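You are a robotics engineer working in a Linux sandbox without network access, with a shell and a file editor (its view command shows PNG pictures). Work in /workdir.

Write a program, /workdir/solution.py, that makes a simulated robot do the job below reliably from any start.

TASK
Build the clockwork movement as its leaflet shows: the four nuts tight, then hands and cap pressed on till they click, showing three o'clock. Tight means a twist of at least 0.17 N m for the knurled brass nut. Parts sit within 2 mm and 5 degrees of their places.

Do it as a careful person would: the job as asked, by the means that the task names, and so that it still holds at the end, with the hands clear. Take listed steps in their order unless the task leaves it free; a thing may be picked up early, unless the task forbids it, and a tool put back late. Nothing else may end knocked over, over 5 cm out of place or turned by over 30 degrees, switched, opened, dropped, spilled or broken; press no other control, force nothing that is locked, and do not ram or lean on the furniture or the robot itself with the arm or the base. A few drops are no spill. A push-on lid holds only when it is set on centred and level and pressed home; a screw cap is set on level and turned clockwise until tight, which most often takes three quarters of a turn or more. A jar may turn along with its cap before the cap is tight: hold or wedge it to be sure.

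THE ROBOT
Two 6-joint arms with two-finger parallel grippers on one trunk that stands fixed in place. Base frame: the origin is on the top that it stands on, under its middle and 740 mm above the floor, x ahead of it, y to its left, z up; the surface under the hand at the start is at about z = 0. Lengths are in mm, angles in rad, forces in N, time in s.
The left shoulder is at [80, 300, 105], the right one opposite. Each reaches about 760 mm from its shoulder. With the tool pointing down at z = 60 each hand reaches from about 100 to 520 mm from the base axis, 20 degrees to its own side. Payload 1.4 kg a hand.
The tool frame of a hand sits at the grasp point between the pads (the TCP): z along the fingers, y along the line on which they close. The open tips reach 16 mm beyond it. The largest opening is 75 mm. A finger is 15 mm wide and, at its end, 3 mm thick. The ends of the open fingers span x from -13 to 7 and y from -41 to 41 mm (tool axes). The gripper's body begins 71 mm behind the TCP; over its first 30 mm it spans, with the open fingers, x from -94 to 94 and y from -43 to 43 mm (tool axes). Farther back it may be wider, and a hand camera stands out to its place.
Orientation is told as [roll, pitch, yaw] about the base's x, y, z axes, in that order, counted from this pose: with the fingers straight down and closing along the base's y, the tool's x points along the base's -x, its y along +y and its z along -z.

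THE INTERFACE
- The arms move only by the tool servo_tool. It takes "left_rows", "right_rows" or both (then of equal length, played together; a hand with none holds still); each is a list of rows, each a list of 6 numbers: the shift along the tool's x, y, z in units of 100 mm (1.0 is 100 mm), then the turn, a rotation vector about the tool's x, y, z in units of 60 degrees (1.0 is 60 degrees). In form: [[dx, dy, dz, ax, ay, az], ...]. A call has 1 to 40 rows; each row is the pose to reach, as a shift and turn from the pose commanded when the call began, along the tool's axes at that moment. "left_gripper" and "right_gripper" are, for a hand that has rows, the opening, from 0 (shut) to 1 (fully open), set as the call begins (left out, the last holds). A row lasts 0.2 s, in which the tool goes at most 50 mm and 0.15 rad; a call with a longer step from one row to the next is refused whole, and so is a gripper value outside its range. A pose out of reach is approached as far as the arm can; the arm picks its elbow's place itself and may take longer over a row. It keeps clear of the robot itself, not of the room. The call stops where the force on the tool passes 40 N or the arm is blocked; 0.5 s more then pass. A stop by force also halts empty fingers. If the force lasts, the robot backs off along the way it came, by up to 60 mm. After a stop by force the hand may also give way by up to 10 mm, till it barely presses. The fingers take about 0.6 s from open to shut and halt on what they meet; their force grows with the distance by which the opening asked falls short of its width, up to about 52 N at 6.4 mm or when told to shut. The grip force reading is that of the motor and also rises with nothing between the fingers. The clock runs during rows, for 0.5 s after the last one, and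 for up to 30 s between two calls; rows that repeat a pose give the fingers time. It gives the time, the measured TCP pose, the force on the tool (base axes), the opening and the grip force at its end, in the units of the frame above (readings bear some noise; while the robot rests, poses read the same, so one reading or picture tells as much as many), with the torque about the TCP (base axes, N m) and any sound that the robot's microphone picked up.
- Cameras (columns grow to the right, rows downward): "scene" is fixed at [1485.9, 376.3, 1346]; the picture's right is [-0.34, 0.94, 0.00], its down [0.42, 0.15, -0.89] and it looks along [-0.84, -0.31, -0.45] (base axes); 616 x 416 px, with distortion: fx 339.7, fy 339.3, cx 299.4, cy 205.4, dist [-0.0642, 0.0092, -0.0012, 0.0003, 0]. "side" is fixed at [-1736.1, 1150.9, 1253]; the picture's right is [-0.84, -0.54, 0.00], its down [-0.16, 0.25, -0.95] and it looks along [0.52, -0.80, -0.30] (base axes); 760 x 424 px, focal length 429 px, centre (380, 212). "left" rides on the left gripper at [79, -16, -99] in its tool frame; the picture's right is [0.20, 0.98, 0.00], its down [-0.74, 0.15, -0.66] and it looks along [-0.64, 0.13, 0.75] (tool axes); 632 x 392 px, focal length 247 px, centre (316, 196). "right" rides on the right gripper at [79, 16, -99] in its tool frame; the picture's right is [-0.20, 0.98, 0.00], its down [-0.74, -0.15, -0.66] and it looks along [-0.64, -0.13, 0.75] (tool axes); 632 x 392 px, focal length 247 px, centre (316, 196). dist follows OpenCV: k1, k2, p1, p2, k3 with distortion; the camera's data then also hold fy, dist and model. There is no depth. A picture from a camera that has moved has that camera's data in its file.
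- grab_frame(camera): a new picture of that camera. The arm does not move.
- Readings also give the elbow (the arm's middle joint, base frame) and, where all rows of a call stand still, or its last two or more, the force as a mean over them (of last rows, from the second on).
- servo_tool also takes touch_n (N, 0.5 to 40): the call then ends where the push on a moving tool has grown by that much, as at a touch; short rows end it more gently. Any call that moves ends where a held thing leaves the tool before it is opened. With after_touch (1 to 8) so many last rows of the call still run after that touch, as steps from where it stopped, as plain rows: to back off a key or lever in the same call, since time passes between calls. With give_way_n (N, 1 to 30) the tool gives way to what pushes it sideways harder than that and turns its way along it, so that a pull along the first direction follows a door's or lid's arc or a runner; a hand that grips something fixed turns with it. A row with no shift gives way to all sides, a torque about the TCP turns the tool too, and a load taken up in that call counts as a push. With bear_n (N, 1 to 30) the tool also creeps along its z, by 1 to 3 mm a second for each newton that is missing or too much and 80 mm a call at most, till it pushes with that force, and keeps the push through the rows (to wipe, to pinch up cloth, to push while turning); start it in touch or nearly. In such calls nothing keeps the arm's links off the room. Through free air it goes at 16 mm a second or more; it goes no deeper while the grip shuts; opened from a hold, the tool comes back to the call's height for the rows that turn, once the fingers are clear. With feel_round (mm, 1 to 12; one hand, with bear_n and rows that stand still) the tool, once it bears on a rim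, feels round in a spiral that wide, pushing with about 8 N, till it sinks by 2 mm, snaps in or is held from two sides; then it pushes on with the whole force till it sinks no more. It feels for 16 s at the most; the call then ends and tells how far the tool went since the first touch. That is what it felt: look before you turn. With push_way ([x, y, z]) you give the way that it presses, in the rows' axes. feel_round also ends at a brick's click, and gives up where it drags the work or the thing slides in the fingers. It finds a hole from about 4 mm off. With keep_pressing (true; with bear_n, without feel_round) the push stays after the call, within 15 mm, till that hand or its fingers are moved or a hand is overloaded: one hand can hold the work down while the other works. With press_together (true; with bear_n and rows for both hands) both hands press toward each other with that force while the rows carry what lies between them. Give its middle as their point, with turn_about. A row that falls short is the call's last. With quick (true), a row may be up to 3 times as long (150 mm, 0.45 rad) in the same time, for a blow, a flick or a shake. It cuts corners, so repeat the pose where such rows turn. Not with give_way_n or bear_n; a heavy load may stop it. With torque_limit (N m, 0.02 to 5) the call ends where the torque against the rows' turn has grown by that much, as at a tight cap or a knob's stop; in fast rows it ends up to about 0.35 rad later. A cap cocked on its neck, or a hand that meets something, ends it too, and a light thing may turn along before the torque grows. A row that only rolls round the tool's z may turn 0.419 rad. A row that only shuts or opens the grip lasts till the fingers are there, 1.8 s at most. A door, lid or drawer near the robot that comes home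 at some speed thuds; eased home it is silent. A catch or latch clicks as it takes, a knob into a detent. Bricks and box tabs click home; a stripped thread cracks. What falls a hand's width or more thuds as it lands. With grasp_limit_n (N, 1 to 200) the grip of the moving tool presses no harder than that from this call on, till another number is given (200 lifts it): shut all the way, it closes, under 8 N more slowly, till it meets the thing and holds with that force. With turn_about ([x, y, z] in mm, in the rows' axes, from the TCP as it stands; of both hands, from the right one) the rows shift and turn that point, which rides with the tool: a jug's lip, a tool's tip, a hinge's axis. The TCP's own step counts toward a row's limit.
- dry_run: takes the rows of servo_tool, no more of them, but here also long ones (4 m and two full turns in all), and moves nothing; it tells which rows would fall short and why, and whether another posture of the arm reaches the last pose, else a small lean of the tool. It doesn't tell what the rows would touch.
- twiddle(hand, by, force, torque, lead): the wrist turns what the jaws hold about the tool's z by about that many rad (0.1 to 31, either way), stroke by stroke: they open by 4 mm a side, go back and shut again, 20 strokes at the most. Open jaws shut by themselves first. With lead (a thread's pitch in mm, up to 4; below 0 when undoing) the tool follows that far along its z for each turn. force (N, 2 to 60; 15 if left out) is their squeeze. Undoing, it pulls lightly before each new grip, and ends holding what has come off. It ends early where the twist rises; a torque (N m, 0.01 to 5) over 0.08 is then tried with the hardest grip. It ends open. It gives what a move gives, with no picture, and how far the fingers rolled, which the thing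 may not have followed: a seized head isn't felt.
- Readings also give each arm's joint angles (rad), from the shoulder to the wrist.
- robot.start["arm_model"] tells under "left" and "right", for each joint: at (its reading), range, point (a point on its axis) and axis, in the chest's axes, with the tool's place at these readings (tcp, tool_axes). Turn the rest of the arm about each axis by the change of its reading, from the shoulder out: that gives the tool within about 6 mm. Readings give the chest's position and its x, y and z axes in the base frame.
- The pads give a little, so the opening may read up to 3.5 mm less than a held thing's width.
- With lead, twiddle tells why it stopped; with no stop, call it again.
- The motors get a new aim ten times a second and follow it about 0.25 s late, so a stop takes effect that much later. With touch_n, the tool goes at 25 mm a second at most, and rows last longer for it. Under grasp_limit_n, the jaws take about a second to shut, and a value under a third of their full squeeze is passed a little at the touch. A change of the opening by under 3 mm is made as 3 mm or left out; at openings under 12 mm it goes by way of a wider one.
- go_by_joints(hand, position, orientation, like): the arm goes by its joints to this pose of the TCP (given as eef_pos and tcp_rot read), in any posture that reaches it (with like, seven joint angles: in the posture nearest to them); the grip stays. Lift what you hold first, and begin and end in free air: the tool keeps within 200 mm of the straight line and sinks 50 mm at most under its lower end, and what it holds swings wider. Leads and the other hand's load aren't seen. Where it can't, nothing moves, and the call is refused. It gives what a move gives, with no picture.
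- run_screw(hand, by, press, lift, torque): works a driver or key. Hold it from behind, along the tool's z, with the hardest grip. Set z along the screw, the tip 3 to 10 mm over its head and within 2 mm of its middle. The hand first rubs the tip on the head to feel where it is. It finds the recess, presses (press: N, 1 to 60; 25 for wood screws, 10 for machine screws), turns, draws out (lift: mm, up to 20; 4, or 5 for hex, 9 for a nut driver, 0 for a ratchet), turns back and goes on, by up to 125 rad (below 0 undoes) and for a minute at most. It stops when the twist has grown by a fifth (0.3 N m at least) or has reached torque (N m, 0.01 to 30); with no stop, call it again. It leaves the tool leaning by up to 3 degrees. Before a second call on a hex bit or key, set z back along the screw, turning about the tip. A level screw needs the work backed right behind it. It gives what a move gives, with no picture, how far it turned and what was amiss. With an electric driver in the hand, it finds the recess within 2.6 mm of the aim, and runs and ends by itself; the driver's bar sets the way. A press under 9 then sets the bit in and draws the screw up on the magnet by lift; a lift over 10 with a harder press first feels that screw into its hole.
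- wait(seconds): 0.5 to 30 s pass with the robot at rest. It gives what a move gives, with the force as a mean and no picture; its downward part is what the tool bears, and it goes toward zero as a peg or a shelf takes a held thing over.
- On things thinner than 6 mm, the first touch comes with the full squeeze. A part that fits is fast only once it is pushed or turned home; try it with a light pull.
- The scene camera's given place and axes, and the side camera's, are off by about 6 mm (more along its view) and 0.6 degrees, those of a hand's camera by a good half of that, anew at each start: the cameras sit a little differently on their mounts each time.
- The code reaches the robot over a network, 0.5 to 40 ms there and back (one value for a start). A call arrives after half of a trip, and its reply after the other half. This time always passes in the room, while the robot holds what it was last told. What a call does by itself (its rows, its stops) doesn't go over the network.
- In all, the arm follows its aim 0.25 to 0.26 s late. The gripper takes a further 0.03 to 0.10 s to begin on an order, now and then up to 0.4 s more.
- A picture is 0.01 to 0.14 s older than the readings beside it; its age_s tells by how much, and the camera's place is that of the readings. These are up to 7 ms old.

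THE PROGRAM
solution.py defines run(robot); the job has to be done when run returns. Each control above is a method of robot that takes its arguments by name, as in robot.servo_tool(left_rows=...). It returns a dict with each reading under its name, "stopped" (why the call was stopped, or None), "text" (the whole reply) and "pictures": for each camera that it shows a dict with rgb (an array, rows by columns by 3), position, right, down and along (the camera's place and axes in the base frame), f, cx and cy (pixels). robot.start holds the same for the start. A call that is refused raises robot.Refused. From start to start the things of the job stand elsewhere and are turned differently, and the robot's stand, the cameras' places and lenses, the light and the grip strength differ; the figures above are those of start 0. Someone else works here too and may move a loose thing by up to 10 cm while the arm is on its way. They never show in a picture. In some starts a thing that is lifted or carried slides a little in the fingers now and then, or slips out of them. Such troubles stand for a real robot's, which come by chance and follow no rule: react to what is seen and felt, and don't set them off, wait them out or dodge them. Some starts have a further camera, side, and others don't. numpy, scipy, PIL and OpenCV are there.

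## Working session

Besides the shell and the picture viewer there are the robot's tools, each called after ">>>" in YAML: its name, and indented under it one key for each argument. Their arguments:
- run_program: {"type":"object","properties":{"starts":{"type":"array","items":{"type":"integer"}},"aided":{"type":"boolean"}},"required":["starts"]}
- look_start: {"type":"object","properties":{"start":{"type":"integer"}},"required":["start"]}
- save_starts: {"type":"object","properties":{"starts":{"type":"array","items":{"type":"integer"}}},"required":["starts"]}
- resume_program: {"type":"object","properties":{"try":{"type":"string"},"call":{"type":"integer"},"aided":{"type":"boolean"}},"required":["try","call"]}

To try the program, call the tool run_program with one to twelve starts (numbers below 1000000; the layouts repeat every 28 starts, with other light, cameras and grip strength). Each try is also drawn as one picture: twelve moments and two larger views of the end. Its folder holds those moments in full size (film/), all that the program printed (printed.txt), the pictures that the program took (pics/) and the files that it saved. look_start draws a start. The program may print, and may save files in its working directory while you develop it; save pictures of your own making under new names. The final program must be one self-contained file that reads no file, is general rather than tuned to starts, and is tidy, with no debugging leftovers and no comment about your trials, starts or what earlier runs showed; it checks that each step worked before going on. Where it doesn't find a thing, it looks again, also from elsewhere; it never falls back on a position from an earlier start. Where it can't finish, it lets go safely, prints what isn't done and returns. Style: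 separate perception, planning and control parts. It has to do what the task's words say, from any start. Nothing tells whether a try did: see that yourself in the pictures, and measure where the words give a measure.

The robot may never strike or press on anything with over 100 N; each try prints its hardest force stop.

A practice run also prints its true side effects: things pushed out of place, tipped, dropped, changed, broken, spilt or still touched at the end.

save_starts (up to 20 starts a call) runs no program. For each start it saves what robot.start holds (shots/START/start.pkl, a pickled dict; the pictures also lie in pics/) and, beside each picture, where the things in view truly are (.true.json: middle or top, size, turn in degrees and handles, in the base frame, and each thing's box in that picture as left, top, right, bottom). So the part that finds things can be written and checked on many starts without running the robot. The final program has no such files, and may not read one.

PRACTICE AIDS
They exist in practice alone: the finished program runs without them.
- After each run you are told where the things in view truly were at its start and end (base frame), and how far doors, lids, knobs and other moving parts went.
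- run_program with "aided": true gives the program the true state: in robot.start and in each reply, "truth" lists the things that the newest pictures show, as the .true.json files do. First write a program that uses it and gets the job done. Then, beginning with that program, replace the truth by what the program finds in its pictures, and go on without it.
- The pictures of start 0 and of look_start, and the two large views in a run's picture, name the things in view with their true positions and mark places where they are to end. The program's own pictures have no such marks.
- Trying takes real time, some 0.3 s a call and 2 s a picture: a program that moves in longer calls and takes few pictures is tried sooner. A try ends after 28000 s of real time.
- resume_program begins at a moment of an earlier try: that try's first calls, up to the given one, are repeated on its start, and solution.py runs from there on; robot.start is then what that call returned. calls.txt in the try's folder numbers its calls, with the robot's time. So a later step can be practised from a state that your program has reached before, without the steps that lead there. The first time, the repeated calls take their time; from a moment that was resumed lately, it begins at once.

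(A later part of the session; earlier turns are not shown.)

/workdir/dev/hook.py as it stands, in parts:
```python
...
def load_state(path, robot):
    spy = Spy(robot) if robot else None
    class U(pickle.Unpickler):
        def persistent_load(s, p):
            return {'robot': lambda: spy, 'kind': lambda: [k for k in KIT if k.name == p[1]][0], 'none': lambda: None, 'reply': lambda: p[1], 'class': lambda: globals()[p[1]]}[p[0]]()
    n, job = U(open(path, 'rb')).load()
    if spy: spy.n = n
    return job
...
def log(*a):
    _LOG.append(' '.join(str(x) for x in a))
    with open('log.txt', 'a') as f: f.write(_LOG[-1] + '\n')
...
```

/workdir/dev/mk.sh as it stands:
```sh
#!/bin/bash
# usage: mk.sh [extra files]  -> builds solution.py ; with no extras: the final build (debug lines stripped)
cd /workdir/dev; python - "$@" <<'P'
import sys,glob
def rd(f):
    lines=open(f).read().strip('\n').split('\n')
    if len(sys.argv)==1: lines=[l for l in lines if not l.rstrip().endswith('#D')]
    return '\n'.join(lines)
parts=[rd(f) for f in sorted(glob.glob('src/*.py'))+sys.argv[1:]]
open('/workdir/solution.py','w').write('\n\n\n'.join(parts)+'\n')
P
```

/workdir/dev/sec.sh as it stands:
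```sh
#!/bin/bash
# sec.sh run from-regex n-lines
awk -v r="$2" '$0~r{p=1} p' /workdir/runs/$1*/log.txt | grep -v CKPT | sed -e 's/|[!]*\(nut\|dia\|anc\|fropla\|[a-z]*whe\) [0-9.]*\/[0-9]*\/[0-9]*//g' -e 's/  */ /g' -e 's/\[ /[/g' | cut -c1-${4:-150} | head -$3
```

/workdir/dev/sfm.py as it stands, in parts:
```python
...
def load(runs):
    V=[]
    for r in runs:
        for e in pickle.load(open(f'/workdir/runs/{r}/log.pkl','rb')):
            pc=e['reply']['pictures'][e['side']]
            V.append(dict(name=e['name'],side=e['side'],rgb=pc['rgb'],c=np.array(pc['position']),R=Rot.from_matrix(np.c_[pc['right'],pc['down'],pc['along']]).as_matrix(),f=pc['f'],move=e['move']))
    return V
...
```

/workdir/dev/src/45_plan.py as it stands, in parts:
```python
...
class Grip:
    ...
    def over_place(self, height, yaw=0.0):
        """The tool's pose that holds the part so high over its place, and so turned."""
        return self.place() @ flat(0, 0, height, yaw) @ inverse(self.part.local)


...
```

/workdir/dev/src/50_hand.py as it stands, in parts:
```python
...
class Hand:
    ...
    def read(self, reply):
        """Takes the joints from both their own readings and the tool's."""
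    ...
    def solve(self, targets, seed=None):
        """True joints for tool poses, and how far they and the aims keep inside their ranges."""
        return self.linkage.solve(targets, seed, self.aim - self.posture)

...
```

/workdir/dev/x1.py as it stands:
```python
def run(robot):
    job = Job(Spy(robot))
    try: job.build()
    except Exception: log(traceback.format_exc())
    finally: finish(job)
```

```bash
cd /workdir/dev; ./sec.sh 030_start215 "^cap" 60 200; grep -n -A12 "MISHAP.*does not go" ../runs/030_start220*/log.txt | sed -n 14,60p | cut -c1-170
```

```text
cap left room 6.6 tilt 0.16 score 13.3 [221. -52. 0.]
 travel 658 spare 2.0 [3.6 -0.0 0.1 | -0.1 -0.3 0.3]
 look 659 left bacpla 0.53/82/5|cap 0.88/67/1
 settle 661 [-0.7 0.6 1.5]
 at grip [-0.1 -0.6 4.7 | -0.6 -0.2 0.0]
 width 12.5 [-0.1 -0.3 0.2 | -0.5 -0.1 -0.0]
 look 666 left held [0.4 0.2 0.2 | 0.1 0.4 -0.1]|bacpla 0.61/80/10|cap 0.84/23/0
 true: brassca [225, -53, 21, -89, 1]
 travel 668 spare 0.0 [-4.4 -0.4 3.5 | -0.8 -0.1 -0.2]
 look 669 left held [6.8 -0.8 -7.6 | 5.8 0.2 -0.6]|bacpla 0.72/60/6|minhan 0.86/60/3|houhan 0.74/94/2|!!cap 0.41/24/8|NEAR cap True 0.64
 true: brassca [321, 58, 141, -47, 1]
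 settle 675 [0.2 -0.3 1.3] [2. -0.5 -1.3] [0.5 0.2 1.2] [0.8 0.7 1.3] [0.4 0.6 1.4] [0.6 0.7 1.1]
 gate 676 t 1517 [0.3 0.5 13.5 | -0.8 -1.0 0.0] F [-0.2 -1.8 8. ] w 12.5
 look 678 left held [14.8 -4.9 7.7 | 3.9 -0.0 0.8]|bacpla 0.73/58/5|minhan 0.83/48/1|houhan 0.69/95/1|!!cap 0.44/42/18|NEAR cap True 0.75
 true: brassca [332, 57, 126, -46, 6]
 settle 684 [-0.8 0.4 -2.8] [-0.2 0.1 -2.4] [0.4 -0.1 1.7] [0.2 1.4 -1.6] [0.2 -0.2 2. ] [0.4 -0.1 2.4]
 gate 685 t 1532 [1.0 -0.3 -0.3 | 0.3 0.1 0.1] F [0.1 -0.2 0.2] w 12.5
 lowered 686 t 1533 [0.5 0.3 -5.8 | 0.4 0.3 0.1] F [1.1 -1. -0.2] w 12.5
 look 687 left held [19.0 -5.6 5.9 | 3.1 -0.6 1.6]|bacpla 0.76/59/4|minhan 0.74/51/1|houhan 0.67/94/1|!!cap 0.75/65/30|NEAR cap True 0.76
 true: brassca [339, 56, 121, -45, 4]
 seated 687 t 1533 [-4.0 1.6 -4.8 | 0.9 -0.7 -0.6] F [1.1 -1. -0.2] w 12.5
 push 688 4 [-0.0 0.8 -4.1 | 0.2 0.2 0.1] [-0.5 0.3 0.9] 12.5
 push 689 8 [-0.1 0.4 -4.8 | 0.5 0.6 0.0] [-0.5 0.4 4.1] 12.5
 push 690 12 [-0.1 0.4 -5.2 | 0.5 0.6 0.0] [0.8 -0.6 8.9] 12.5
 push 691 16 [-0.1 0.4 -5.7 | 0.4 0.5 -0.0] [-0.1 -1.1 13.8] 12.5
 push 692 20 [2.1 -1.4 -11.1 | 0.6 0.8 0.0] [0.4 -0.7 11.7] 12.3
 look 697 left bacpla 0.71/34/3|minhan 0.80/88/3|houhan 0.72/91/0|!!cap 0.00/0/0|NEAR cap False 0.00
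 true: brassca [378, -5, 30, -123, 87]
 look 699 left bacpla 0.66/49/14|minhan 0.71/106/3|houhan 0.72/93/1|!!cap 0.00/0/0|NEAR cap True 0.74
 released 699 t 1547 [-0.6 0.5 -10.9 | 2.0 0.2 -1.4] F [2.7 -2.1 1.3] w 26.4
 travel 701 spare 2.0 [0.2 -0.7 -2.3 | 0.4 0.1 0.3]
 look 702 left bacpla 0.65/103/2|minhan 0.79/94/7|houhan 0.79/92/3|cap 0.73/65/4
 settle 708 [-1. 0.7 -0.4] [0.2 -0.9 1.3] [0.2 -0.5 4.2] [0.8 0. -1.1] [0.2 0.8 -1.4] [-0.1 0.7 2. ]
 push 710 4 [0.2 0.3 -0.1 | -0.2 0.2 -0.0] [-0.1 -1.1 3.8] 0.0
 push 711 8 [0.1 0.1 -0.6 | -0.2 0.2 -0.1] [-0.2 0.6 6.3] 0.0
 push 712 12 [-0.4 -0.2 -1.0 | -0.2 0.5 -0.2] [-1. 1.2 10. ] 0.0
 push 713 16 [-0.2 -0.0 -1.5 | -0.2 0.6 -0.1] [-0.1 0.6 14.2] 0.0
 push 714 20 [-0.4 -0.3 -2.1 | -0.3 0.5 -0.2] [-0.4 -0.3 18. ] 0.0
 push 715 24 [-0.0 0.1 -2.5 | -0.2 0.7 -0.1] [-0.7 0.3 20.6] 0.0
 push 716 28 [-0.7 1.1 -4.8 | 0.3 1.1 -0.1] [-0.8 -0.1 24.3] 0.0
 push 717 32 [-1.4 0.7 -8.1 | 0.5 1.3 -0.2] [-0.5 0.7 28.6] 0.0
 look 721 left bacpla 0.62/109/4|minhan 0.79/86/5|houhan 0.82/93/3|cap 0.67/65/3
 pressed 721 t 1578 [-1.2 1.0 -9.4 | 2.0 -0.0 -2.4] F [-0.5 0.4 -1. ] w 0.0
FINISHED []
--
474:MISHAP 711 minute hand it does not go on its pin
475-CKPT m711 call 711
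476-    travel 714 spare 2.0 [  1.1  -2.1  -0.9 | -0.1   0.0  -0.4]
477-    look 715 left held [ 10.2  -1.9 -15.9 | -1.8  11.3  -6.4]|bacpla 0.55/191/7|minhan 0.76/34/0|nut 0.73/43/2
478-      true: minutha [313, -112, 22, -114, 8]
479-    settle 721 [ 0.1  1.  -1.9] [-0.2 -0.6  0.1] [0.1 0.7 1.5] [0.4 1.1 1. ] [-0.7  0.4  0.9] [ 0.1 -0.7  3. ]
480-    gate 722 t 1569 [  0.0  -1.2  10.7 | -0.7  -0.1  -0.3] F [0.5 0.4 3.2] w 11.8
481-    look 724 left held [ 10.3  -1.9 -16.0 | -1.8  11.3  -6.4]|bacpla 0.56/174/7|minhan 0.72/35/0|nut 0.67/40/0
482-      true: minutha [311, -111, 14, -114, 8]
483-    settle 727 [ 0.1 -0.5  1.3] [-1.5 -0.  -1.7] [-0.5 -0.2  0.8]
484-    gate 728 t 1578 [  0.0  -0.4  10.8 | -0.2  -0.1  -0.1] F [-0.4  0.6  1.6] w 11.8
485-    look 730 left held [ 10.3  -1.9 -16.0 | -1.8  11.3  -6.4]|bacpla 0.56/178/7|minhan 0.75/34/0|nut 0.65/42/2
486-    settle 735 [ 0.7 -0.3  0.9] [ 0.3 -0.5 -0.7] [ 0.6 -0.2  0.9] [ 0.3  1.6 -2. ] [ 0.3  0.3 -0.1]
--
499:MISHAP 761 minute hand it does not go on its pin
500-CKPT m761 call 761
501-    travel 764 spare 2.0 [  1.1  -0.3  -1.9 |  0.1   0.2  -0.5]
502-    look 765 left held [ 10.1  -1.9 -15.8 | -1.6  11.2  -6.6]|bacpla 0.56/184/5|minhan 0.73/35/0|nut 0.69/41/0
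503-      true: minutha [312, -111, 21, -114, 7]
504-    settle 766 [ 0.4 -0.   0.7]
505-    gate 767 t 1646 [ -0.7   0.9  10.6 | -0.2  -0.4   0.3] F [0.2 0.2 2. ] w 11.8
506-    look 769 left held [ 10.2  -1.9 -15.9 | -1.6  11.3  -6.6]|bacpla 0.57/182/4|minhan 0.73/35/0|nut 0.64/46/2
507-      true: minutha [312, -108, 15, -113, 8]
508-    settle 775 [-1.1  1.5 -0.9] [ 0.6 -2.5  3.9] [-0.4  0.6 -0.2] [-0.4 -0.8  1.2] [-0.7 -0.2 -0.8] [ 0.1  0.6 -0.1]
509-    gate 776 t 1660 [  0.4   1.2  10.7 | -0.0  -0.0   0.1] F [ 0.2 -0.4  3.7] w 11.8
510-    look 778 left held [ 10.5  -2.0 -16.4 | -1.6  11.4  -6.5]|bacpla 0.57/175/5|minhan 0.72/35/1|nut 0.71/42/0|cap 0.87/26/2
511-    settle 782 [-0.6  0.2 -0.3] [ 0.5  1.1 -0.5] [ 0.6 -0.3  0.7] [ 0.3 -0.2  0.4]
--
524:MISHAP 808 minute hand it does not go on its pin
525-CKPT m808 call 808
526-    travel 811 spare 2.0 [  1.1  -0.0  -2.2 | -0.2   0.2  -0.5]
527-    look 812 left held [ 10.4  -1.9 -16.3 | -1.6  11.4  -6.7]|bacpla 0.58/184/4|minhan 0.72/32/0|nut 0.68/42/1
528-      true: minutha [313, -110, 20, -114, 8]
529-    settle 818 [ 0.7 -2.4  7. ] [-1.8  2.1 -4.3] [ 0.6 -0.   0.9] [-0.9  1.1 -0.5] [ 1.  -0.8  1.5] [-0.1 -0.8  0.8]
530-    gate 819 t 1736 [ -1.2   0.6  10.8 | -0.1  -0.0  -0.2] F [ 0.6 -1.4  5. ] w 11.8
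531-    look 821 left held [ 10.7  -2.0 -16.5 | -1.6  11.5  -6.8]|bacpla 0.57/174/2|minhan 0.70/31/0|nut 0.66/39/1|cap 0.85/26/3
532-      true: minutha [310, -109, 12, -114, 7]
533-    settle 827 [-0.8  0.7 -0.3] [-0.   0.1 -1.5] [-0.9  0.5 -0.6] [0.9 0.3 0. ] [-0.1 -1.3  0.9] [ 0.1  0.6 -1.1]
534-    gate 828 t 1750 [ -0.4   0.5  10.8 |  0.0  -0.1  -0.4] F [ 0.4 -0.9  3.8] w 11.8
535-    look 830 left held [ 11.0  -2.0 -16.9 | -1.7  11.6  -6.7]|bacpla 0.57/176/2|minhan 0.71/31/1|nut 0.68/40/0
536-    settle 836 [ 0.7 -0.4  0.9] [-0.2  1.8 -3. ] [-1.1  1.3 -1.1] [ 0.7 -0.8  2.7] [0.4 0.6 0.5] [-0.1 -1.3  1.1]
--
549:MISHAP 858 minute hand it does not go on its pin
550-CKPT m858 call 858
551-    travel 861 spare 2.0 [  0.1  -0.6  -2.3 |  0.2   0.5  -0.7]
552-    look 862 left held [ 11.2  -2.0 -17.3 | -1.7  11.9  -6.5]|bacpla 0.56/183/5|minhan 0.71/32/0|nut 0.72/40/0
```

```bash
cd /workdir/runs/030_start215*; python3 -c "
import cv2, numpy as np
ims=[cv2.imread('o%d.jpg'%n) for n in (666,669,678,699)]
for n in (669,699):
    raw=cv2.imread('raw%d_left.png'%n); raw=cv2.resize(raw,None,fx=2,fy=2,interpolation=cv2.INTER_CUBIC)[::-1,::-1]
    ims.append(raw)
c=[cv2.resize(i[330:560,520:760],None,fx=2.2,fy=2.2,interpolation=cv2.INTER_CUBIC) for i in ims]
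cv2.imwrite('/tmp/a.jpg',np.vstack([np.hstack(c[:3]),np.hstack(c[3:])]))
"
```

```text
(no output)
```

View /tmp/a.jpg

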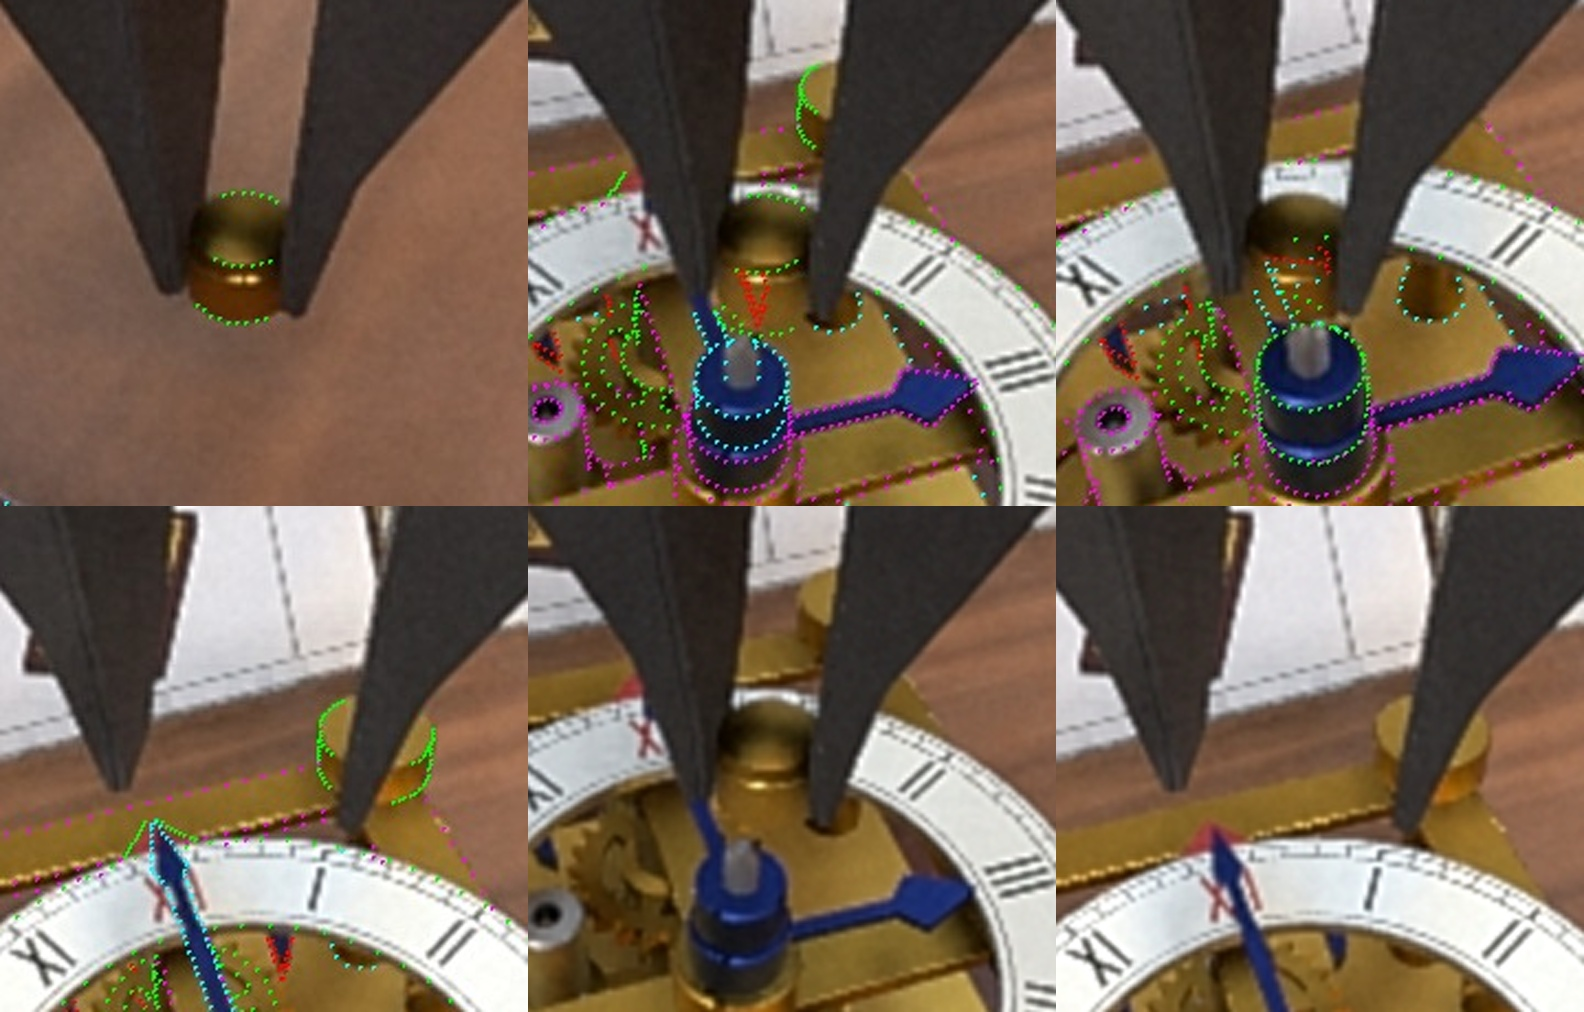

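```bash
cd /workdir/runs; cat > /workdir/dev/t24.py <<'E'
import glob,re,sys,numpy as np
for d in sorted(glob.glob('/workdir/runs/0[23]*')):
    try: L=open(d+'/log.txt').read().split('\n')
    except: continue
    prev=None; cur=None; n=0
    for i,l in enumerate(L):
        m=re.match(r'([a-z ]+) (left|right) .*tilt ([-\d.]+)',l)
        if m and not l.startswith(' '): cur=m.group(1); prev=np.zeros(6); tilt=m.group(3); n=0; tag='take'
        m2=re.match(r'\s+(travel|lowered|gate|stirred|width)',l)
        if m2: tag=m2.group(1)
        m=re.match(r'\s+look (\d+) (\w+) held \[(.*?)\]',l)
        if m and prev is not None:
            v=np.array([float(x) for x in re.findall(r'-?[\d.]+',m.group(3))])
            dv=v-prev; 
            if (np.linalg.norm(dv[:3])>3 or 'NEAR' in l) and n<2 and not (tag=='width' and np.linalg.norm(dv[:3])<3.5):
                n+=1
                nxt=[re.sub(r'\s+',' ',x)[:40] for x in L[i+1:i+8] if re.match(r'\s+gate|MISHAP',x)][:1]
                s=[x for x in l.split('|') if '!!' in x or 'NEAR' in x]
                print(d[-12:].replace('_start',''),cur[:9],tilt,tag,m.group(1),dv.round(1),' '.join(s)[-52:],nxt)
            prev=v
E
python3 /workdir/dev/t24.py | grep -v "^0[12][0-3]" | cut -c1-200 | sed 's/  */ /g' | tail -90
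```

```text
027202 front pla 0.32 width 155 [ 4. -0. -1.4 0.3 0.7 0.8] [' gate 165 t 270 [ 1.1 -0.6 33.0 | 0.1 0.']
027203 great whe 0.08 lowered 42 [ 0.7 0.1 3.5 -0.2 -0.1 -1. ] !!grewhe 0.58/275/21 NEAR grewhe True 0.58 []
027203 escape wh 0.08 lowered 130 [ 0. 0. 0. 0. -0.1 0. ] !!escwhe 0.46/92/23 NEAR escwhe False 0.43 []
027203 escape wh 0.08 lowered 135 [ 0. 0. -0.1 0. 0. 0. ] !!escwhe 0.47/93/17 NEAR escwhe False 0.50 ['MISHAP 143 escape wheel it sticks on its']
027204 front pla 0.40 travel 155 [ 0.4 0.3 -0.2 -3. -3.8 -6.8] whe 0.23/106/1 !!anc 0.41/34/5 NEAR fropla True 0.59 [' gate 162 t 271 [ 0.7 0.0 33.5 | -0.0 -0']
028205 great whe 0.08 travel 38 [ 1.1 -0.2 3.4 0.6 0.7 1.7] !!grewhe 0.64/280/29 NEAR grewhe True 0.65 [' gate 44 t 91 [ 0.2 0.5 42.0 | 0.1 -0.2 ']
028205 front pla 0.40 width 166 [ 3.9 -0.1 -1.3 -0. 0.7 0.5] [' gate 174 t 291 [ 0.7 -0.5 30.1 | -0.3 0']
028206 minute wh 0.24 travel 58 [ 0.8 0.1 5.1 -0.1 -0.6 0.1] !!minwhe 0.79/183/39 NEAR minwhe True 0.79 [' gate 62 t 120 [ 1.0 0.4 87.2 | 0.1 0.3 ']
028206 minute ha 0.08 travel 644 [ 3.9 -1.9 -1.1 -2.6 -7.7 0.1] [' gate 649 t 1366 [ 0.2 0.5 18.9 | -0.9 -']
028208 minute ha 0.24 lowered 559 [ 2.1 -0.2 -1. -0.9 4.2 -0.8] !!minhan 0.74/29/17 NEAR minhan True 0.85 []
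028210 minute wh 0.24 travel 56 [0.5 0. 2.5 0.8 0.1 3.6] !!minwhe 0.78/172/23 NEAR minwhe True 0.79 [' gate 60 t 116 [ 0.8 0.5 86.1 | 0.3 -0.1']
028210 front pla 0.40 lowered 168 [ 0.6 -0.1 -0.3 -1.1 0.8 -3.6] 0.35/114/7 !!smawhe 0.41/74/3 NEAR fropla True 0.63 []
028211 front pla 0.40 width 172 [ 5.6 -0. -1. 0.2 0.7 -0. ] !!cap 0.00/0/0 [' gate 182 t 311 [ 1.2 0.9 37.1 | 0.4 -0.']
028211 front pla 0.40 travel 175 [ 0.6 0.1 -0.4 3. -0.2 6.7] 0.36/106/4 !!escwhe 0.28/47/4 NEAR fropla True 0.65 [' gate 182 t 311 [ 1.2 0.9 37.1 | 0.4 -0.']
030215 great whe 0.08 travel 37 [-10.7 0. -0.6 -0.5 -13.6 2.1] !!grewhe 0.20/269/9 NEAR grewhe True 0.72 ['MISHAP 39 great wheel left hand out of r']
030215 great whe 0.08 travel 44 [ 0. 0. -0.1 0.1 0. 0. ] !!grewhe 0.08/255/6 NEAR grewhe False 0.43 [' gate 51 t 103 [ 0.6 -0.4 14.7 | -0.2 -0']
030215 minute ha 0.16 lowered 562 [ 7.2 -2.1 -9.1 -0.6 2.7 -5.1] he 0.41/93/3 !!escwhe 0.00/0/0 NEAR minhan True 0.61 []
030215 minute ha 0.16 travel 592 [ 0.1 0.2 -0.6 -0.1 -0.2 -0.2] 0.53/104/57 !!escwhe 0.27/71/0 NEAR bacpla True 0.67 [' gate 599 t 1392 [ 0.9 1.1 8.4 | -0.2 0.']
030215 cap 0.16 travel 669 [ 6.4 -1. -7.8 5.7 -0.2 -0.5] !!anc 0.38/26/2 !!cap 0.41/24/8 NEAR cap True 0.64 [' gate 676 t 1517 [ 0.3 0.5 13.5 | -0.8 -']
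030215 cap 0.16 gate 678 [ 8. -4.1 15.3 -1.9 -0.2 1.4] !!cap 0.44/42/18 NEAR cap True 0.75 [' gate 685 t 1532 [ 1.0 -0.3 -0.3 | 0.3 0']
030217 great whe 0.00 travel 80 [0. 0. 1.7 0.2 0.7 3.7] !!grewhe 0.53/260/24 NEAR grewhe True 0.54 [' gate 82 t 153 [ -0.4 0.4 42.5 | 0.1 -0.']
030218 small whe 0.00 lowered 88 [ 0. -0.1 0. 0.1 0. 0. ] !!smawhe 0.42/100/3 NEAR smawhe False 0.43 []
030218 minute ha 0.08 lowered 495 [ 6.7 -0.9 -10. -2.3 0.8 -4.2] he 0.36/88/2 !!escwhe 0.00/0/0 NEAR minhan True 0.68 []
030218 minute ha 0.08 lowered 535 [13.7 -0.2 2.7 -0.2 2.8 1.1] 0.39/36/10 !!escwhe 0.42/48/2 NEAR minhan True 0.56 []
030219 great whe 0.08 lowered 43 [0.5 0.1 0.1 0.2 0.2 4.7] !!grewhe 0.54/272/40 NEAR grewhe True 0.56 []
030220 minute ha 0.16 lowered 558 [ 9.6 -1.8 -14.6 -1.5 -2.6 -1.4] e 0.38/58/4 !!escwhe 0.39/15/1 NEAR minhan True 0.55 []
030221 minute ha 0.08 lowered 492 [ 6.4 -0.9 -7.8 -1.4 3.7 1.2] 0.64/32/19 !!escwhe 0.49/16/0 NEAR minhan True 0.68 []
030221 minute ha 0.08 lowered 502 [ 1.8 -0.2 -2.8 -0.4 -0.6 -1. ] !!minwhe 0.41/76/5 !!escwhe 0.40/27/3 []
030222 front pla 0.32 travel 165 [-0.1 0.1 0.1 2.1 -4.8 7.1] 0.23/436/13 !!smawhe 0.32/59/5 NEAR fropla True 0.77 [' gate 172 t 291 [ 1.1 1.1 38.7 | 0.2 -0.']
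030223 front pla 0.32 width 156 [ 4.3 -0. -1.7 -0.2 0.7 0.8] [' gate 166 t 280 [ 0.9 -0.6 30.9 | -0.3 0']
030225 escape wh 0.00 lowered 108 [0.1 0. 0. 0. 0. 0. ] !!escwhe 0.42/83/2 NEAR escwhe False 0.41 []
030226 great whe 0.08 travel 39 [-0.1 -0.1 0.8 -0.2 -0.1 -3.9] !!grewhe 0.69/270/26 NEAR grewhe True 0.70 [' gate 42 t 92 [ 0.4 0.7 43.9 | -0.2 -0.1']
```

```bash
cd /workdir/dev; ./sec.sh 030_start222 "^front plate" 60 220; grep -i -A3 "true\b\|side eff" ../runs/030_start222*/printed.txt | head
```

```text
front plate right room 9.0 tilt 0.32 score 13.4 [408. -268. 14.]
 travel 153 spare 2.0 [-1.6 -2.0 0.8 | -0.3 0.1 -0.5]
 look 154 right fropla 0.72/468/15
 settle 158 [0.7 1.1 2.6] [0.4 1.4 0.7] [-0.1 0.4 -1.2]
 at grip [-0.6 0.2 -0.3 | 0.1 0.0 0.0]
 width 19.8 [-0.9 0.1 -0.4 | 0.3 0.1 -0.1]
 look 162 right held [0.6 0.0 -0.0 | 0.1 0.2 0.6]|houhan 0.58/94/7
 true: frontpl [411, -259, 32, -69, 2]
 travel 164 spare 2.0 [-1.8 -3.0 -9.2 | -1.3 1.5 0.2]
 look 165 right held [0.5 0.1 0.1 | 2.2 -4.6 7.7]|bacpla 0.56/218/14|NEAR fropla True 0.77
 true: frontpl [284, 108, 126, -97, 3]
 settle 171 [1.2 0.5 -10.4] [-3.3 -3.3 0.2] [-2.9 -4.3 -2.9] [-2.9 -3.2 -3.2] [-1.8 -2.9 -2.8] [-2.1 -3.7 -3.1]
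 gate 172 t 291 [1.1 1.1 38.7 | 0.2 -0.2 -0.0] F [1. 0.5 -2.1] w 19.2
 look 174 right held [0.5 0.1 -0.3 | 2.2 -4.8 7.7]|bacpla 0.66/255/15
 true: frontpl [287, 113, 121, -90, 1]
 ! call 180 stopped in row 9 (right hand): the arm was blocked; the commanded pose is now the measured one []
MISHAP 180 front plate stopped in row 9 (right hand): the arm was blocked; the commanded pose is now the measured one
MISHAP 181 front plate the arm cannot get there
MISHAP 182 front plate the arm cannot get there
MISHAP 183 front plate the arm cannot get there
MISHAP 184 front plate the arm cannot get there
MISHAP 185 front plate the arm cannot get there
MISHAP 186 front plate the arm cannot get there
MISHAP 187 front plate the arm cannot get there
MISHAP 188 front plate the arm cannot get there
MISHAP 189 front plate the arm cannot get there
MISHAP 190 front plate the arm cannot get there
MISHAP 191 front plate the arm cannot get there
MISHAP 192 front plate the arm cannot get there
MISHAP 193 front plate the arm cannot get there
MISHAP 194 front plate the arm cannot get there
MISHAP 195 front plate the arm cannot get there
MISHAP 196 front plate the arm cannot get there
MISHAP 197 front plate the arm cannot get there
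MISHAP 198 front plate the arm cannot get there
MISHAP 199 front plate the arm cannot get there
MISHAP 200 front plate the arm cannot get there
MISHAP 201 front plate the arm cannot get there
MISHAP 202 front plate the arm cannot get there
MISHAP 203 front plate the arm cannot get there
MISHAP 204 front plate the arm cannot get there
MISHAP 205 front plate the arm cannot get there
MISHAP 206 front plate the arm cannot get there
MISHAP 207 front plate the arm cannot get there
MISHAP 208 front plate the arm cannot get there
Impasse the front plate is still not fitted
 ! call 210 stopped in row 6 (right hand): the force on the tool changed by as much as was asked; the commanded pose now lies on the row's line, as far along as the tool got []
 dry ulder); short by 35.0 mm and 0.105 rad; no clear posture reaches the last pose from here; it does with the tool turned by [-0.087, -0.244, 0.017] rad about the base axes)
 dry ulder); short by 37.0 mm and 0.122 rad; no clear posture reaches the last pose from here; it does with the tool turned by [-0.087, -0.244, 0.017] rad about the base axes)
 dry ulder); short by 26.0 mm and 0.052 rad; no clear posture reaches the last pose from here; it does with the tool turned by [-0.087, -0.244, 0.017] rad about the base axes)
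 dry ulder); short by 24.0 mm and 0.052 rad; no clear posture reaches the last pose from here; it does with the tool turned by [-0.087, -0.244, 0.017] rad about the base axes)
 dry ulder); short by 15.0 mm and 0.087 rad; no clear posture reaches the last pose from here; it does with the tool turned by [-0.087, -0.244, 0.017] rad about the base axes)
 dry ulder); short by 16.0 mm and 0.087 rad; no clear posture reaches the last pose from here; it does with the tool turned by [-0.087, -0.244, 0.017] rad about the base axes)
 dry oulder); short by 21.0 mm and 0.14 rad; no clear posture reaches the last pose from here; it does with the tool turned by [-0.087, -0.244, 0.017] rad about the base axes)
 dry ulder); short by 16.0 mm and 0.105 rad; no clear posture reaches the last pose from here; it does with the tool turned by [-0.087, -0.244, 0.017] rad about the base axes)
FINISHED ['front plate not fitted', 'nut not fitted', 'nut not fitted', 'nut not fitted', 'nut not fitted', 'dial not fitted', 'hour hand not fitted', 'minute hand not fitted', 'cap not fitted']
```

```bash
cd /workdir/dev; ./sec.sh 030_start217 "^small wheel" 40 220; ./sec.sh 030_start215 "^great wheel" 36 220
```

```text
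small wheel left room 8.8 tilt 0.00 score 16.7 [316. 275. 10.]
 travel 119 spare 2.0 [0.2 -3.1 3.3 | -0.6 -0.8 -0.4]
 look 120 left bacpla 0.64/319/7
 settle 124 [-1.2 2.6 -0.4] [1.3 -0.3 0.9] [-0.1 -0.1 0.5]
 at grip [0.6 0.3 0.8 | -0.2 -0.1 -0.1]
 width 12.0 [0.4 0.5 -0.4 | -0.1 0.1 -0.0]
 look 129 left held [0.5 0.2 -0.0 | -0.1 0.1 -0.3]|bacpla 0.65/296/4
 true: smallwh [325, 268, 63, -96, 1]
 ! call 131 stopped in row 7 (left hand): the held thing left the tool; the commanded pose is now the measured one []
MISHAP 131 small wheel stopped in row 7 (left hand): the held thing left the tool; the commanded pose is now the measured one
 look 136 left bacpla 0.66/564/1|minhan 0.49/70/9
 true: smallwh [305, 217, 26, -105, 35]
 look 139 left bacpla 0.58/468/2
 look 142 left bacpla 0.69/303/3
 look 145 left anc 0.57/207/3
 look 150 right fropla 0.65/545/2
 look 153 right fropla 0.64/603/2
 look 156 right fropla 0.72/570/2
 look 159 right bacpla 0.57/628/3|minhan 0.66/132/11|houhan 0.80/104/4|cap 0.44/40/6
 look 162 right bacpla 0.64/213/2|minhan 0.86/129/3|houhan 0.82/91/9|cap 0.50/40/6
 look 165 right bacpla 0.60/531/6|minhan 0.81/130/4|houhan 0.72/96/7
 look 170 left bacpla 0.65/465/1|minhan 0.73/130/5
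 look 173 left bacpla 0.56/307/1|minhan 0.85/126/2|houhan 0.74/104/8
 look 176 left bacpla 0.63/397/3
 look 179 left bacpla 0.66/223/6
 look 184 right fropla 0.68/457/1
 look 187 right fropla 0.64/490/1|houhan 0.74/105/4
 look 190 right fropla 0.77/304/1|houhan 0.79/103/4|!!cap 0.41/40/6
 look 193 right bacpla 0.59/435/6|minhan 0.76/133/8|houhan 0.79/104/6|cap 0.43/40/6
 look 196 right bacpla 0.58/306/3|minhan 0.90/125/2|houhan 0.68/34/16|cap 0.67/21/16
 look 199 right bacpla 0.60/493/1
 look 204 left bacpla 0.67/438/2
 look 207 left bacpla 0.63/330/3
 look 210 left anc 0.53/200/3
 look 213 left escwhe 0.45/156/1
 look 218 right fropla 0.60/568/3
 look 221 right fropla 0.65/400/3
 look 224 right fropla 0.70/291/6
 look 227 right bacpla 0.62/641/1|minhan 0.67/132/9|houhan 0.84/105/5|!!cap 0.41/40/5
 look 230 right dia 0.84/169/1|houhan 0.88/91/1|cap 0.48/42/6
great wheel left room 9.0 tilt 0.08 score 16.4 [257. 265. 10.]
 travel 26 spare 2.0 [-1.1 2.2 1.2 | -0.2 -0.2 0.2]
 look 27 left bacpla 0.67/241/10
 settle 30 [-0.4 -1.3 0.5] [-0.1 0.4 0.2]
 at grip [1.3 0.2 0.4 | 0.0 0.1 0.2]
 width 11.9 [1.6 0.2 -0.2 | 0.1 -0.0 0.2]
 look 34 left held [0.9 0.0 -0.1 | 0.3 -0.1 4.7]|bacpla 0.67/221/2
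 true: greatwh [259, 266, 63, -95, 0]
 travel 36 spare 0.6 [-0.6 4.5 9.9 | 0.4 -0.4 0.2]
 look 37 left held [-9.8 0.0 -0.7 | -0.2 -13.7 6.8]|bacpla 0.60/471/17|minhan 0.72/133/12|cap 0.74/68/2|NEAR grewhe True 0.72
 true: greatwh [283, 66, 125, -155, 14]
MISHAP 39 great wheel left hand out of reach, approached as far as the arm can
MISHAP 40 great wheel the arm cannot get there
 travel 43 spare -1.1 [20.4 -12.1 -29.2 | -2.3 2.2 -2.4]
 look 44 left held [-9.8 0.0 -0.8 | -0.1 -13.7 6.8]|NEAR grewhe False 0.43
 true: greatwh [292, 252, 47, -91, 28]
 settle 50 [-11.4 -1. -6. ] [-2.8 -0.4 -1.1] [-1.4 0.7 1.3] [0.2 -0.4 1.6] [0.3 1.2 -0.1] [-1.8 0.1 -2.2]
 gate 51 t 103 [0.6 -0.4 14.7 | -0.2 -0.3 -0.4] F [-0.4 -1.5 -0.1] w 11.7
 lowered 53 t 106 [0.3 0.1 3.8 | -0.1 -0.2 -0.3] F [0.6 1.1 5.8] w 11.7
 look 56 left !!grewhe 0.10/311/5|NEAR grewhe True 0.69
 true: greatwh [284, 271, 37, -95, 0] minutwh [351, 315, 37, -92, 0] smallwh [348, 221, 37, -92, 0] escapwh [436, 311, 37, -92, 0] steelan [433, 221, 37, -92, 0] pegbo [337, 269, 15, -92, 0]
 released 56 t 110 [23.6 6.7 2.3 | -0.1 -0.6 -4.6] F [0.5 0.6 -0.2] w 24.6
great wheel left room 9.0 tilt 0.08 score 16.5 [281. 273. 12.]
 travel 58 spare 0.2 [-2.8 -1.1 -0.0 | -0.8 0.6 0.1]
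 look 59 left bacpla 0.67/243/23
 settle 61 [0.1 0.1 0.7]
 at grip [1.2 0.4 0.2 | 0.5 -0.1 -0.2]
 width 11.9 [0.9 0.6 0.1 | 0.3 -0.1 -0.1]
 look 65 left held [1.7 -0.2 0.5 | 0.3 0.3 -0.3]|bacpla 0.65/222/4
 true: greatwh [282, 271, 63, -95, 0]
 travel 67 spare 0.5 [4.2 7.5 5.2 | -1.9 1.0 0.2]
 look 68 left held [1.8 -0.1 0.6 | 0.3 0.5 -0.2]|bacpla 0.67/456/2|minhan 0.69/133/11|cap 0.68/68/1
 true: greatwh [281, 69, 118, -153, 2]
 settle 69 [-0.4 0. 0.5]
 gate 70 t 128 [0.0 0.0 43.7 | -0.3 0.1 -0.1] F [0. -0.5 -1. ] w 11.7
 lowered 72 t 133 [0.0 -0.3 0.2 | -0.4 -0.1 -0.2] F [1.3 0.2 3.2] w 11.7
```

```bash
cd /workdir/dev; cat use.py; ./mk.sh hook.py x1.py; cat > t25.py <<'E'
from use import *
import glob,pickle
d=glob.glob('/workdir/runs/030_start222*')[0]
job=load_state(d+'/ck_m181.pkl',None)
h=job.hands[1]
print('lead',h.lead,'aim',h.aim,'j',h.tool.joints,'low',h.linkage.low,'high',h.linkage.high)
C={c[0]:c for c in pickle.load(open(d+'/calls.pkl','rb'))}
for n in range(163,181):
    c=C[n]; r=c[3]
    if c[1]=='servo_tool': print(n,len(c[2]['right_rows']),np.round(c[2]['right_rows'][-1],3),r['right_eef_pos'],r['right_contact_force'],r['right_joint angles'],r['stopped'])
    else: print(n,c[1])
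print(C[180][3]['text'])
g=job.steps[5].grip
print(h.solve(g.over_place(50)), h.linkage.solve(g.over_place(50)))
d=glob.glob('/workdir/runs/030_start215*')[0]
C={c[0]:c for c in pickle.load(open(d+'/calls.pkl','rb'))}
print(C[39][3]['text'][:1500]); print([k for k in C[39][3]])
for n in range(36,46):
    c=C[n]; r=c[3]
    if c[1]=='servo_tool': print(n,len(c[2]['left_rows']),np.round(c[2]['left_rows'][-1],3),r['left_eef_pos'],r['left_contact_force'],r['left_joint angles'],r['stopped'])
    else: print(n,c[1])
L=[]
for f in glob.glob('/workdir/runs/030*/ck_s*.pkl'):
    j=load_state(f,None); L.append(j.busy.lead if j.busy else np.zeros(6))
print(np.percentile(L,[0,5,50,95,100],axis=0).round(3).tolist())
E
python3 t25.py
```

```text
import glob,pickle,sys,json
for _f in sorted(glob.glob('/workdir/dev/src/*.py')): exec(compile(open(_f).read(),_f,'exec'),globals())
np.set_printoptions(precision=3,suppress=True,linewidth=200)
def overlay(pic,outlines,scale=3,pad=15,box=None,rot=True):
    px=np.concatenate([o.pixels for o in outlines]) if outlines else np.zeros((0,2))
    if box is None:
        if len(px)==0: box=(0,0,632,392)
        else: box=(max(0,int(px[:,0].min())-pad),max(0,int(px[:,1].min())-pad),min(632,int(px[:,0].max())+pad),min(392,int(px[:,1].max())+pad))
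    x0,y0,x1,y1=box
    if scale>20: scale=scale/max(x1-x0,y1-y0)
    im=cv2.resize(pic.rgb[y0:y1,x0:x1],None,fx=scale,fy=scale,interpolation=cv2.INTER_CUBIC)
    for k,o in enumerate(outlines):
        for p,n in zip(o.pixels,o.normals):
            c=(p-[x0,y0]+0.5)*scale-0.5; t=np.array([-n[1],n[0]])*1.5
            cv2.line(im,tuple(np.rint((c-t)*8).astype(int).tolist()),tuple(np.rint((c+t)*8).astype(int).tolist()),[(0,255,255),(255,0,255),(0,255,0),(255,0,0)][k%4],1,cv2.LINE_AA,3)
    return im[::-1,::-1].copy() if rot else im
def sheet(ims,out='/tmp/a.png',width=1700):
    rows=[[]]
    for i in ims:
        if sum(j.shape[1]+3 for j in rows[-1])+i.shape[1]>width and rows[-1]: rows.append([])
        rows[-1].append(i)
    rows=[np.hstack([np.pad(i,((0,max(j.shape[0] for j in r)-i.shape[0]),(0,3),(0,0))) for i in r]) for r in rows]
    w=max(r.shape[1] for r in rows); cv2.imwrite(out,np.vstack([np.pad(r,((0,3),(0,w-r.shape[1]),(0,0))) for r in rows])[...,::-1])
def label(im,t): cv2.putText(im,str(t),(3,14),0,0.5,(255,255,255),3); cv2.putText(im,str(t),(3,14),0,0.5,(160,0,160),1); return im
NAMES={'back plate':'clock back plate','anchor':'blue steel anchor','front plate':'clock front plate','dial':'clock dial','nut':'knurled brass nut','hour hand':'short hour hand','minute hand':'long minute hand','cap':'domed brass cap'}
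def truth(n):
    T={}
    for f in glob.glob('/workdir/shots/%d/pics/*.true.json'%(n%28)):
        for t in json.load(open(f))['things']: T[(t['name'],tuple(t['centre']))]=t
    return list(T.values())Traceback (most recent call last):
  File "/workdir/dev/t25.py", line 4, in <module>
    job=load_state(d+'/ck_m181.pkl',None)
        ^^^^^^^^^^
NameError: name 'load_state' is not defined
```

```bash
cd /workdir/dev; head -5 t22.py; sed -i 's/^from use import \*/exec(open("use.py").read()); exec(open("hook.py").read())/' t25.py; python3 t25.py
```

```text
exec(open('/workdir/solution.py').read())
def log(*a): print(*a)
p={'colx': 60.0, 'colr': 38.0, 'colz': 65.0, 'shx': 59.0, 'shz': 108.0, 'shr': 60.0, 'barx': 62.0, 'barl': 73.0, 'barz': 36.0, 'barr': 37.0, 'mx': 22.0, 'mr': 21.0, 'mtopx': -160.0, 'fr': 54.0, 'fz': 20.0, 'fx': -4.0, 'b0': -93.0, 'b1': -18.0, 'by': 49.0, 'bz': -51.0, 'c1': 101.0, 'cy0': -26.0, 'cy1': -13.0, 'cz0': -129.0, 'cz1': -96.0, 'f0': -44.0, 'f1': 11.0, 'fy': 36.0, 'fz1': -15.0}
def boxd(p,lo,hi):
    d=np.maximum(lo-p,p-hi); return np.linalg.norm(np.maximum(d,0),axis=-1)+np.minimum(d.max(-1),0)
lead [-0.01  1.37 -2.77  1.61  0.05 -0.  ] aim [ 1.11 -0.16  2.4  -0.06  1.52 -0.16] j [ 1.11 -0.16  2.4  -0.06  1.52 -0.16] low [-2.58 -1.54  0.03 -1.54  0.03 -2.06] high [3.02 2.06 3.05 1.54 3.11 2.06]
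163 dry_run
164 22 [-3.84  1.6   0.04  0.11 -0.05  0.34] [281.3, 118.7, 147.8] [-2.0, -5.2, -3.7] [1.101, 0.747, 0.0, 0.698, 1.356, 1.611, -0.024] None
165 grab_frame
166 14 [-0.03 -0.01  0.01 -0.03  0.04 -0.12] [285.7, 124.1, 141.2] [-0.5, 0.0, -3.4] [1.105, 0.915, 0.0, 0.414, 1.52, 1.597, -0.147] None
167 7 [ 0.01  0.01 -0.08 -0.01 -0.    0.  ] [281.5, 119.8, 151.4] [-0.3, -0.7, -3.2] [1.107, 0.899, 0.0, 0.396, 1.55, 1.592, -0.143] None
168 6 [-0.   -0.01  0.01 -0.    0.    0.  ] [281.9, 119.1, 148.2] [0.0, -0.3, -3.8] [1.103, 0.883, 0.0, 0.44, 1.527, 1.59, -0.143] None
169 7 [-0. -0.  0. -0. -0. -0.] [282.0, 120.1, 147.9] [-2.1, -3.9, -3.6] [1.103, 0.89, 0.0, 0.428, 1.531, 1.585, -0.148] None
170 7 [ 0. -0. -0.  0. -0.  0.] [282.8, 120.4, 148.3] [0.0, 2.0, -1.0] [1.101, 0.881, 0.0, 0.445, 1.518, 1.587, -0.145] None
171 7 [ 0.01  0.    0.    0.    0.   -0.  ] [282.5, 119.4, 147.9] [0.3, -0.7, -3.9] [1.103, 0.901, 0.0, 0.408, 1.543, 1.59, -0.147] None
172 8 [-0.04 -0.    0.1  -0.    0.    0.  ] [285.1, 124.3, 144.9] [1.0, 0.5, -2.1] [1.103, 0.927, 0.0, 0.372, 1.543, 1.592, -0.147] None
173 4 [ 0.05  0.01 -0.11 -0.    0.    0.  ] [285.4, 123.7, 143.7] [2.7, 3.8, -2.7] [1.103, 0.887, 0.0, 0.454, 1.496, 1.592, -0.147] None
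174 grab_frame
175 7 [ 0.01 -0.01  0.    0.   -0.    0.  ] [282.4, 117.3, 147.7] [-0.6, -1.2, -4.5] [1.1, 0.843, 0.0, 0.518, 1.485, 1.587, -0.147] None
176 12 [ 0.11  0.02  0.04  0.   -0.    0.  ] [277.4, 108.5, 140.9] [0.3, -1.0, -4.0] [1.103, 0.728, 0.0, 0.757, 1.361, 1.592, -0.141] None
177 13 [ 0.25  0.04  0.08 -0.    0.   -0.  ] [267.2, 88.6, 125.4] [-0.2, -0.9, -4.4] [1.1, 0.572, 0.0, 1.077, 1.197, 1.578, -0.152] None
178 16 [0.51 0.08 0.16 0.   0.   0.  ] [247.7, 79.9, 104.2] [-1.1, 3.7, -3.5] [1.115, 0.368, 0.0, 1.482, 0.878, 1.546, -0.122] None
179 21 [ 1.21  0.13  0.32  0.01  0.06 -0.01] [230.2, 39.9, 84.8] [2.3, 6.1, 7.4] [1.107, 0.026, 0.0, 2.049, 0.422, 1.527, -0.168] None
180 28 [2.35 0.36 0.69 0.   0.17 0.  ] [226.7, 41.9, 89.5] [-0.2, -5.1, 4.8] [1.114, -0.162, 0.0, 2.398, -0.063, 1.52, -0.159] stopped in row 9 (right hand): the arm was blocked; the commanded pose is now the measured one
time_s: 311.9
left_eef_pos: [207.8, 373.1, 246.1]
left_tcp_rot: [-0.036, -0.436, 0.511]
left_contact_force: [0.2, 0.4, -0.5]
left_moment: [-0.04, -0.04, 0.01]
left_width: 24.3
left_finger_force: 0.2
left_joint angles: [-0.494, -0.489, 0.0, 1.691, 1.503, 1.541, 0.016]
left_elbow: [-30.9, 251.0, 338.1]
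right_eef_pos: [226.7, 41.9, 89.5]
right_tcp_rot: [-0.178, -0.958, 1.393]
right_contact_force: [-0.2, -5.1, 4.8]
right_moment: [0.09, 0.12, 0.13]
right_width: 19.4
right_finger_force: 60.5
right_joint angles: [1.114, -0.162, 0.0, 2.398, -0.063, 1.52, -0.159]
right_elbow: [49.9, -320.9, 365.9]
right hand out of reach, approached as far as the arm can: row 8 (row 8: the arm would meet the robot's body; short by 5.0 mm and 0.0 rad)
right joints allow a turn about the tool's z of: [2.269, -1.92]
chest position: [0.1, 0.1, 105.1]
chest axes: [[1.0, -0.0002, 0.0], [0.0002, 1.0, 0.0], [0.0, 0.0, 1.0]]
stops so far: 1
stopped in row 9 (right hand): the arm was blocked; the commanded pose is now the measured one
(array([ 1.05,  0.96,  0.3 ,  1.65,  1.55, -0.09]), array(-1.)) (array([ 1.05,  0.96,  0.3 ,  1.65,  1.55, -0.09]), array(-1.))
time_s: 82.9
left_eef_pos: [273.9, 60.5, 136.2]
left_tcp_rot: [0.012, 0.097, -0.646]
left_contact_force: [-6.5, 5.3, 8.6]
left_moment: [-0.22, -0.72, 0.25]
left_width: 11.7
left_finger_force: 60.1
left_joint angles: [0.815, 0.461, 0.0, 1.234, 1.546, 1.566, 0.169]
left_elbow: [154.1, 200.0, 342.2]
left hand out of reach, approached as far as the arm can: row 1 (row 1: joint 4 at its end (1 is at the shoulder); short by 3.0 mm and 0.017 rad)
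right_eef_pos: [220.5, -372.0, 251.4]
right_tcp_rot: [0.035, -0.501, -0.471]
right_contact_force: [-0.2, 1.3, 0.3]
right_moment: [0.01, -0.03, 0.0]
right_width: 0.0
right_finger_force: 46.0
right_joint angles: [-0.45, -0.499, 0.0, 1.689, 1.449, 1.545, 0.017]
right_elbow: [-36.2, -253.9, 337.0]
left joints allow a turn about the tool's z of: [2.269, -1.92]
chest position: [-0.1, -0.0, 105.2]
chest axes: [[1.0, 0.0, 0.0001], [0.0, 1.0, 0.0], [-0.0001, 0.0, 1.0]]
['stopped', 'text', 'time_s', 'left_eef_pos', 'left_tcp_rot', 'left_contact_force', 'left_moment', 'left_width', 'left_finger_force', 'left_joint angles', 'left_elbow', 'left hand out of reach, approached as far as the arm can', 'right_eef_pos', 'right_tcp_rot', 'right_contact_force', 'right_moment', 'right_width', 'right_finger_force', 'right_joint angles', 'right_elbow', "left joints allow a turn about the tool's z of", 'chest position', 'chest axes', 'truth']
36 16 [ 0.45 -2.   -0.45  0.09  0.02  0.97] [275.1, 64.8, 149.7] [0.7, -1.4, 6.5] [0.812, 0.267, 0.0, 1.412, 1.37, 1.566, 0.112] None
37 grab_frame
38 11 [ 0.   -0.06  0.17 -0.    0.23 -0.04] [274.0, 60.4, 136.1] [-6.7, 6.3, 7.5] [0.815, 0.461, 0.0, 1.234, 1.546, 1.566, 0.169] None
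39 7 [-0.01 -0.02  0.05  0.02  0.04  0.02] [273.9, 60.5, 136.2] [-6.5, 5.3, 8.6] [0.815, 0.461, 0.0, 1.234, 1.546, 1.566, 0.169] None
40 3 [0. 0. 0. 0. 0. 0.] [273.9, 60.5, 136.2] [-6.5, 6.2, 8.1] [0.815, 0.461, 0.0, 1.234, 1.546, 1.566, 0.169] None
41 3 [0. 0. 0. 0. 0. 0.] [273.9, 60.5, 136.1] [-6.2, 6.5, 8.7] [0.815, 0.461, 0.0, 1.234, 1.546, 1.566, 0.169] None
42 dry_run
43 18 [ 1.19  1.52  0.6   0.19  0.08 -1.  ] [284.3, 249.6, 68.2] [2.8, -0.8, -0.8] [0.054, 0.166, 0.0, 1.927, 1.216, 1.452, 0.433] None
44 grab_frame
45 8 [ 0.13  0.14 -0.08 -0.01 -0.03 -0.03] [255.6, 261.6, 82.3] [0.0, 0.3, -1.5] [0.031, 0.07, 0.0, 1.983, 1.29, 1.492, 0.456] None
[[-0.008, -0.065, -0.047, -0.027, -0.013, -0.015], [-0.007, -0.031, -0.013, -0.016, -0.009, -0.01], [-0.003, -0.003, 0.0, -0.004, -0.005, -0.004], [0.002, 0.007, 0.007, 0.006, 0.005, 0.004], [0.008, 0.014, 0.049, 0.027, 0.039, 0.016]]
```

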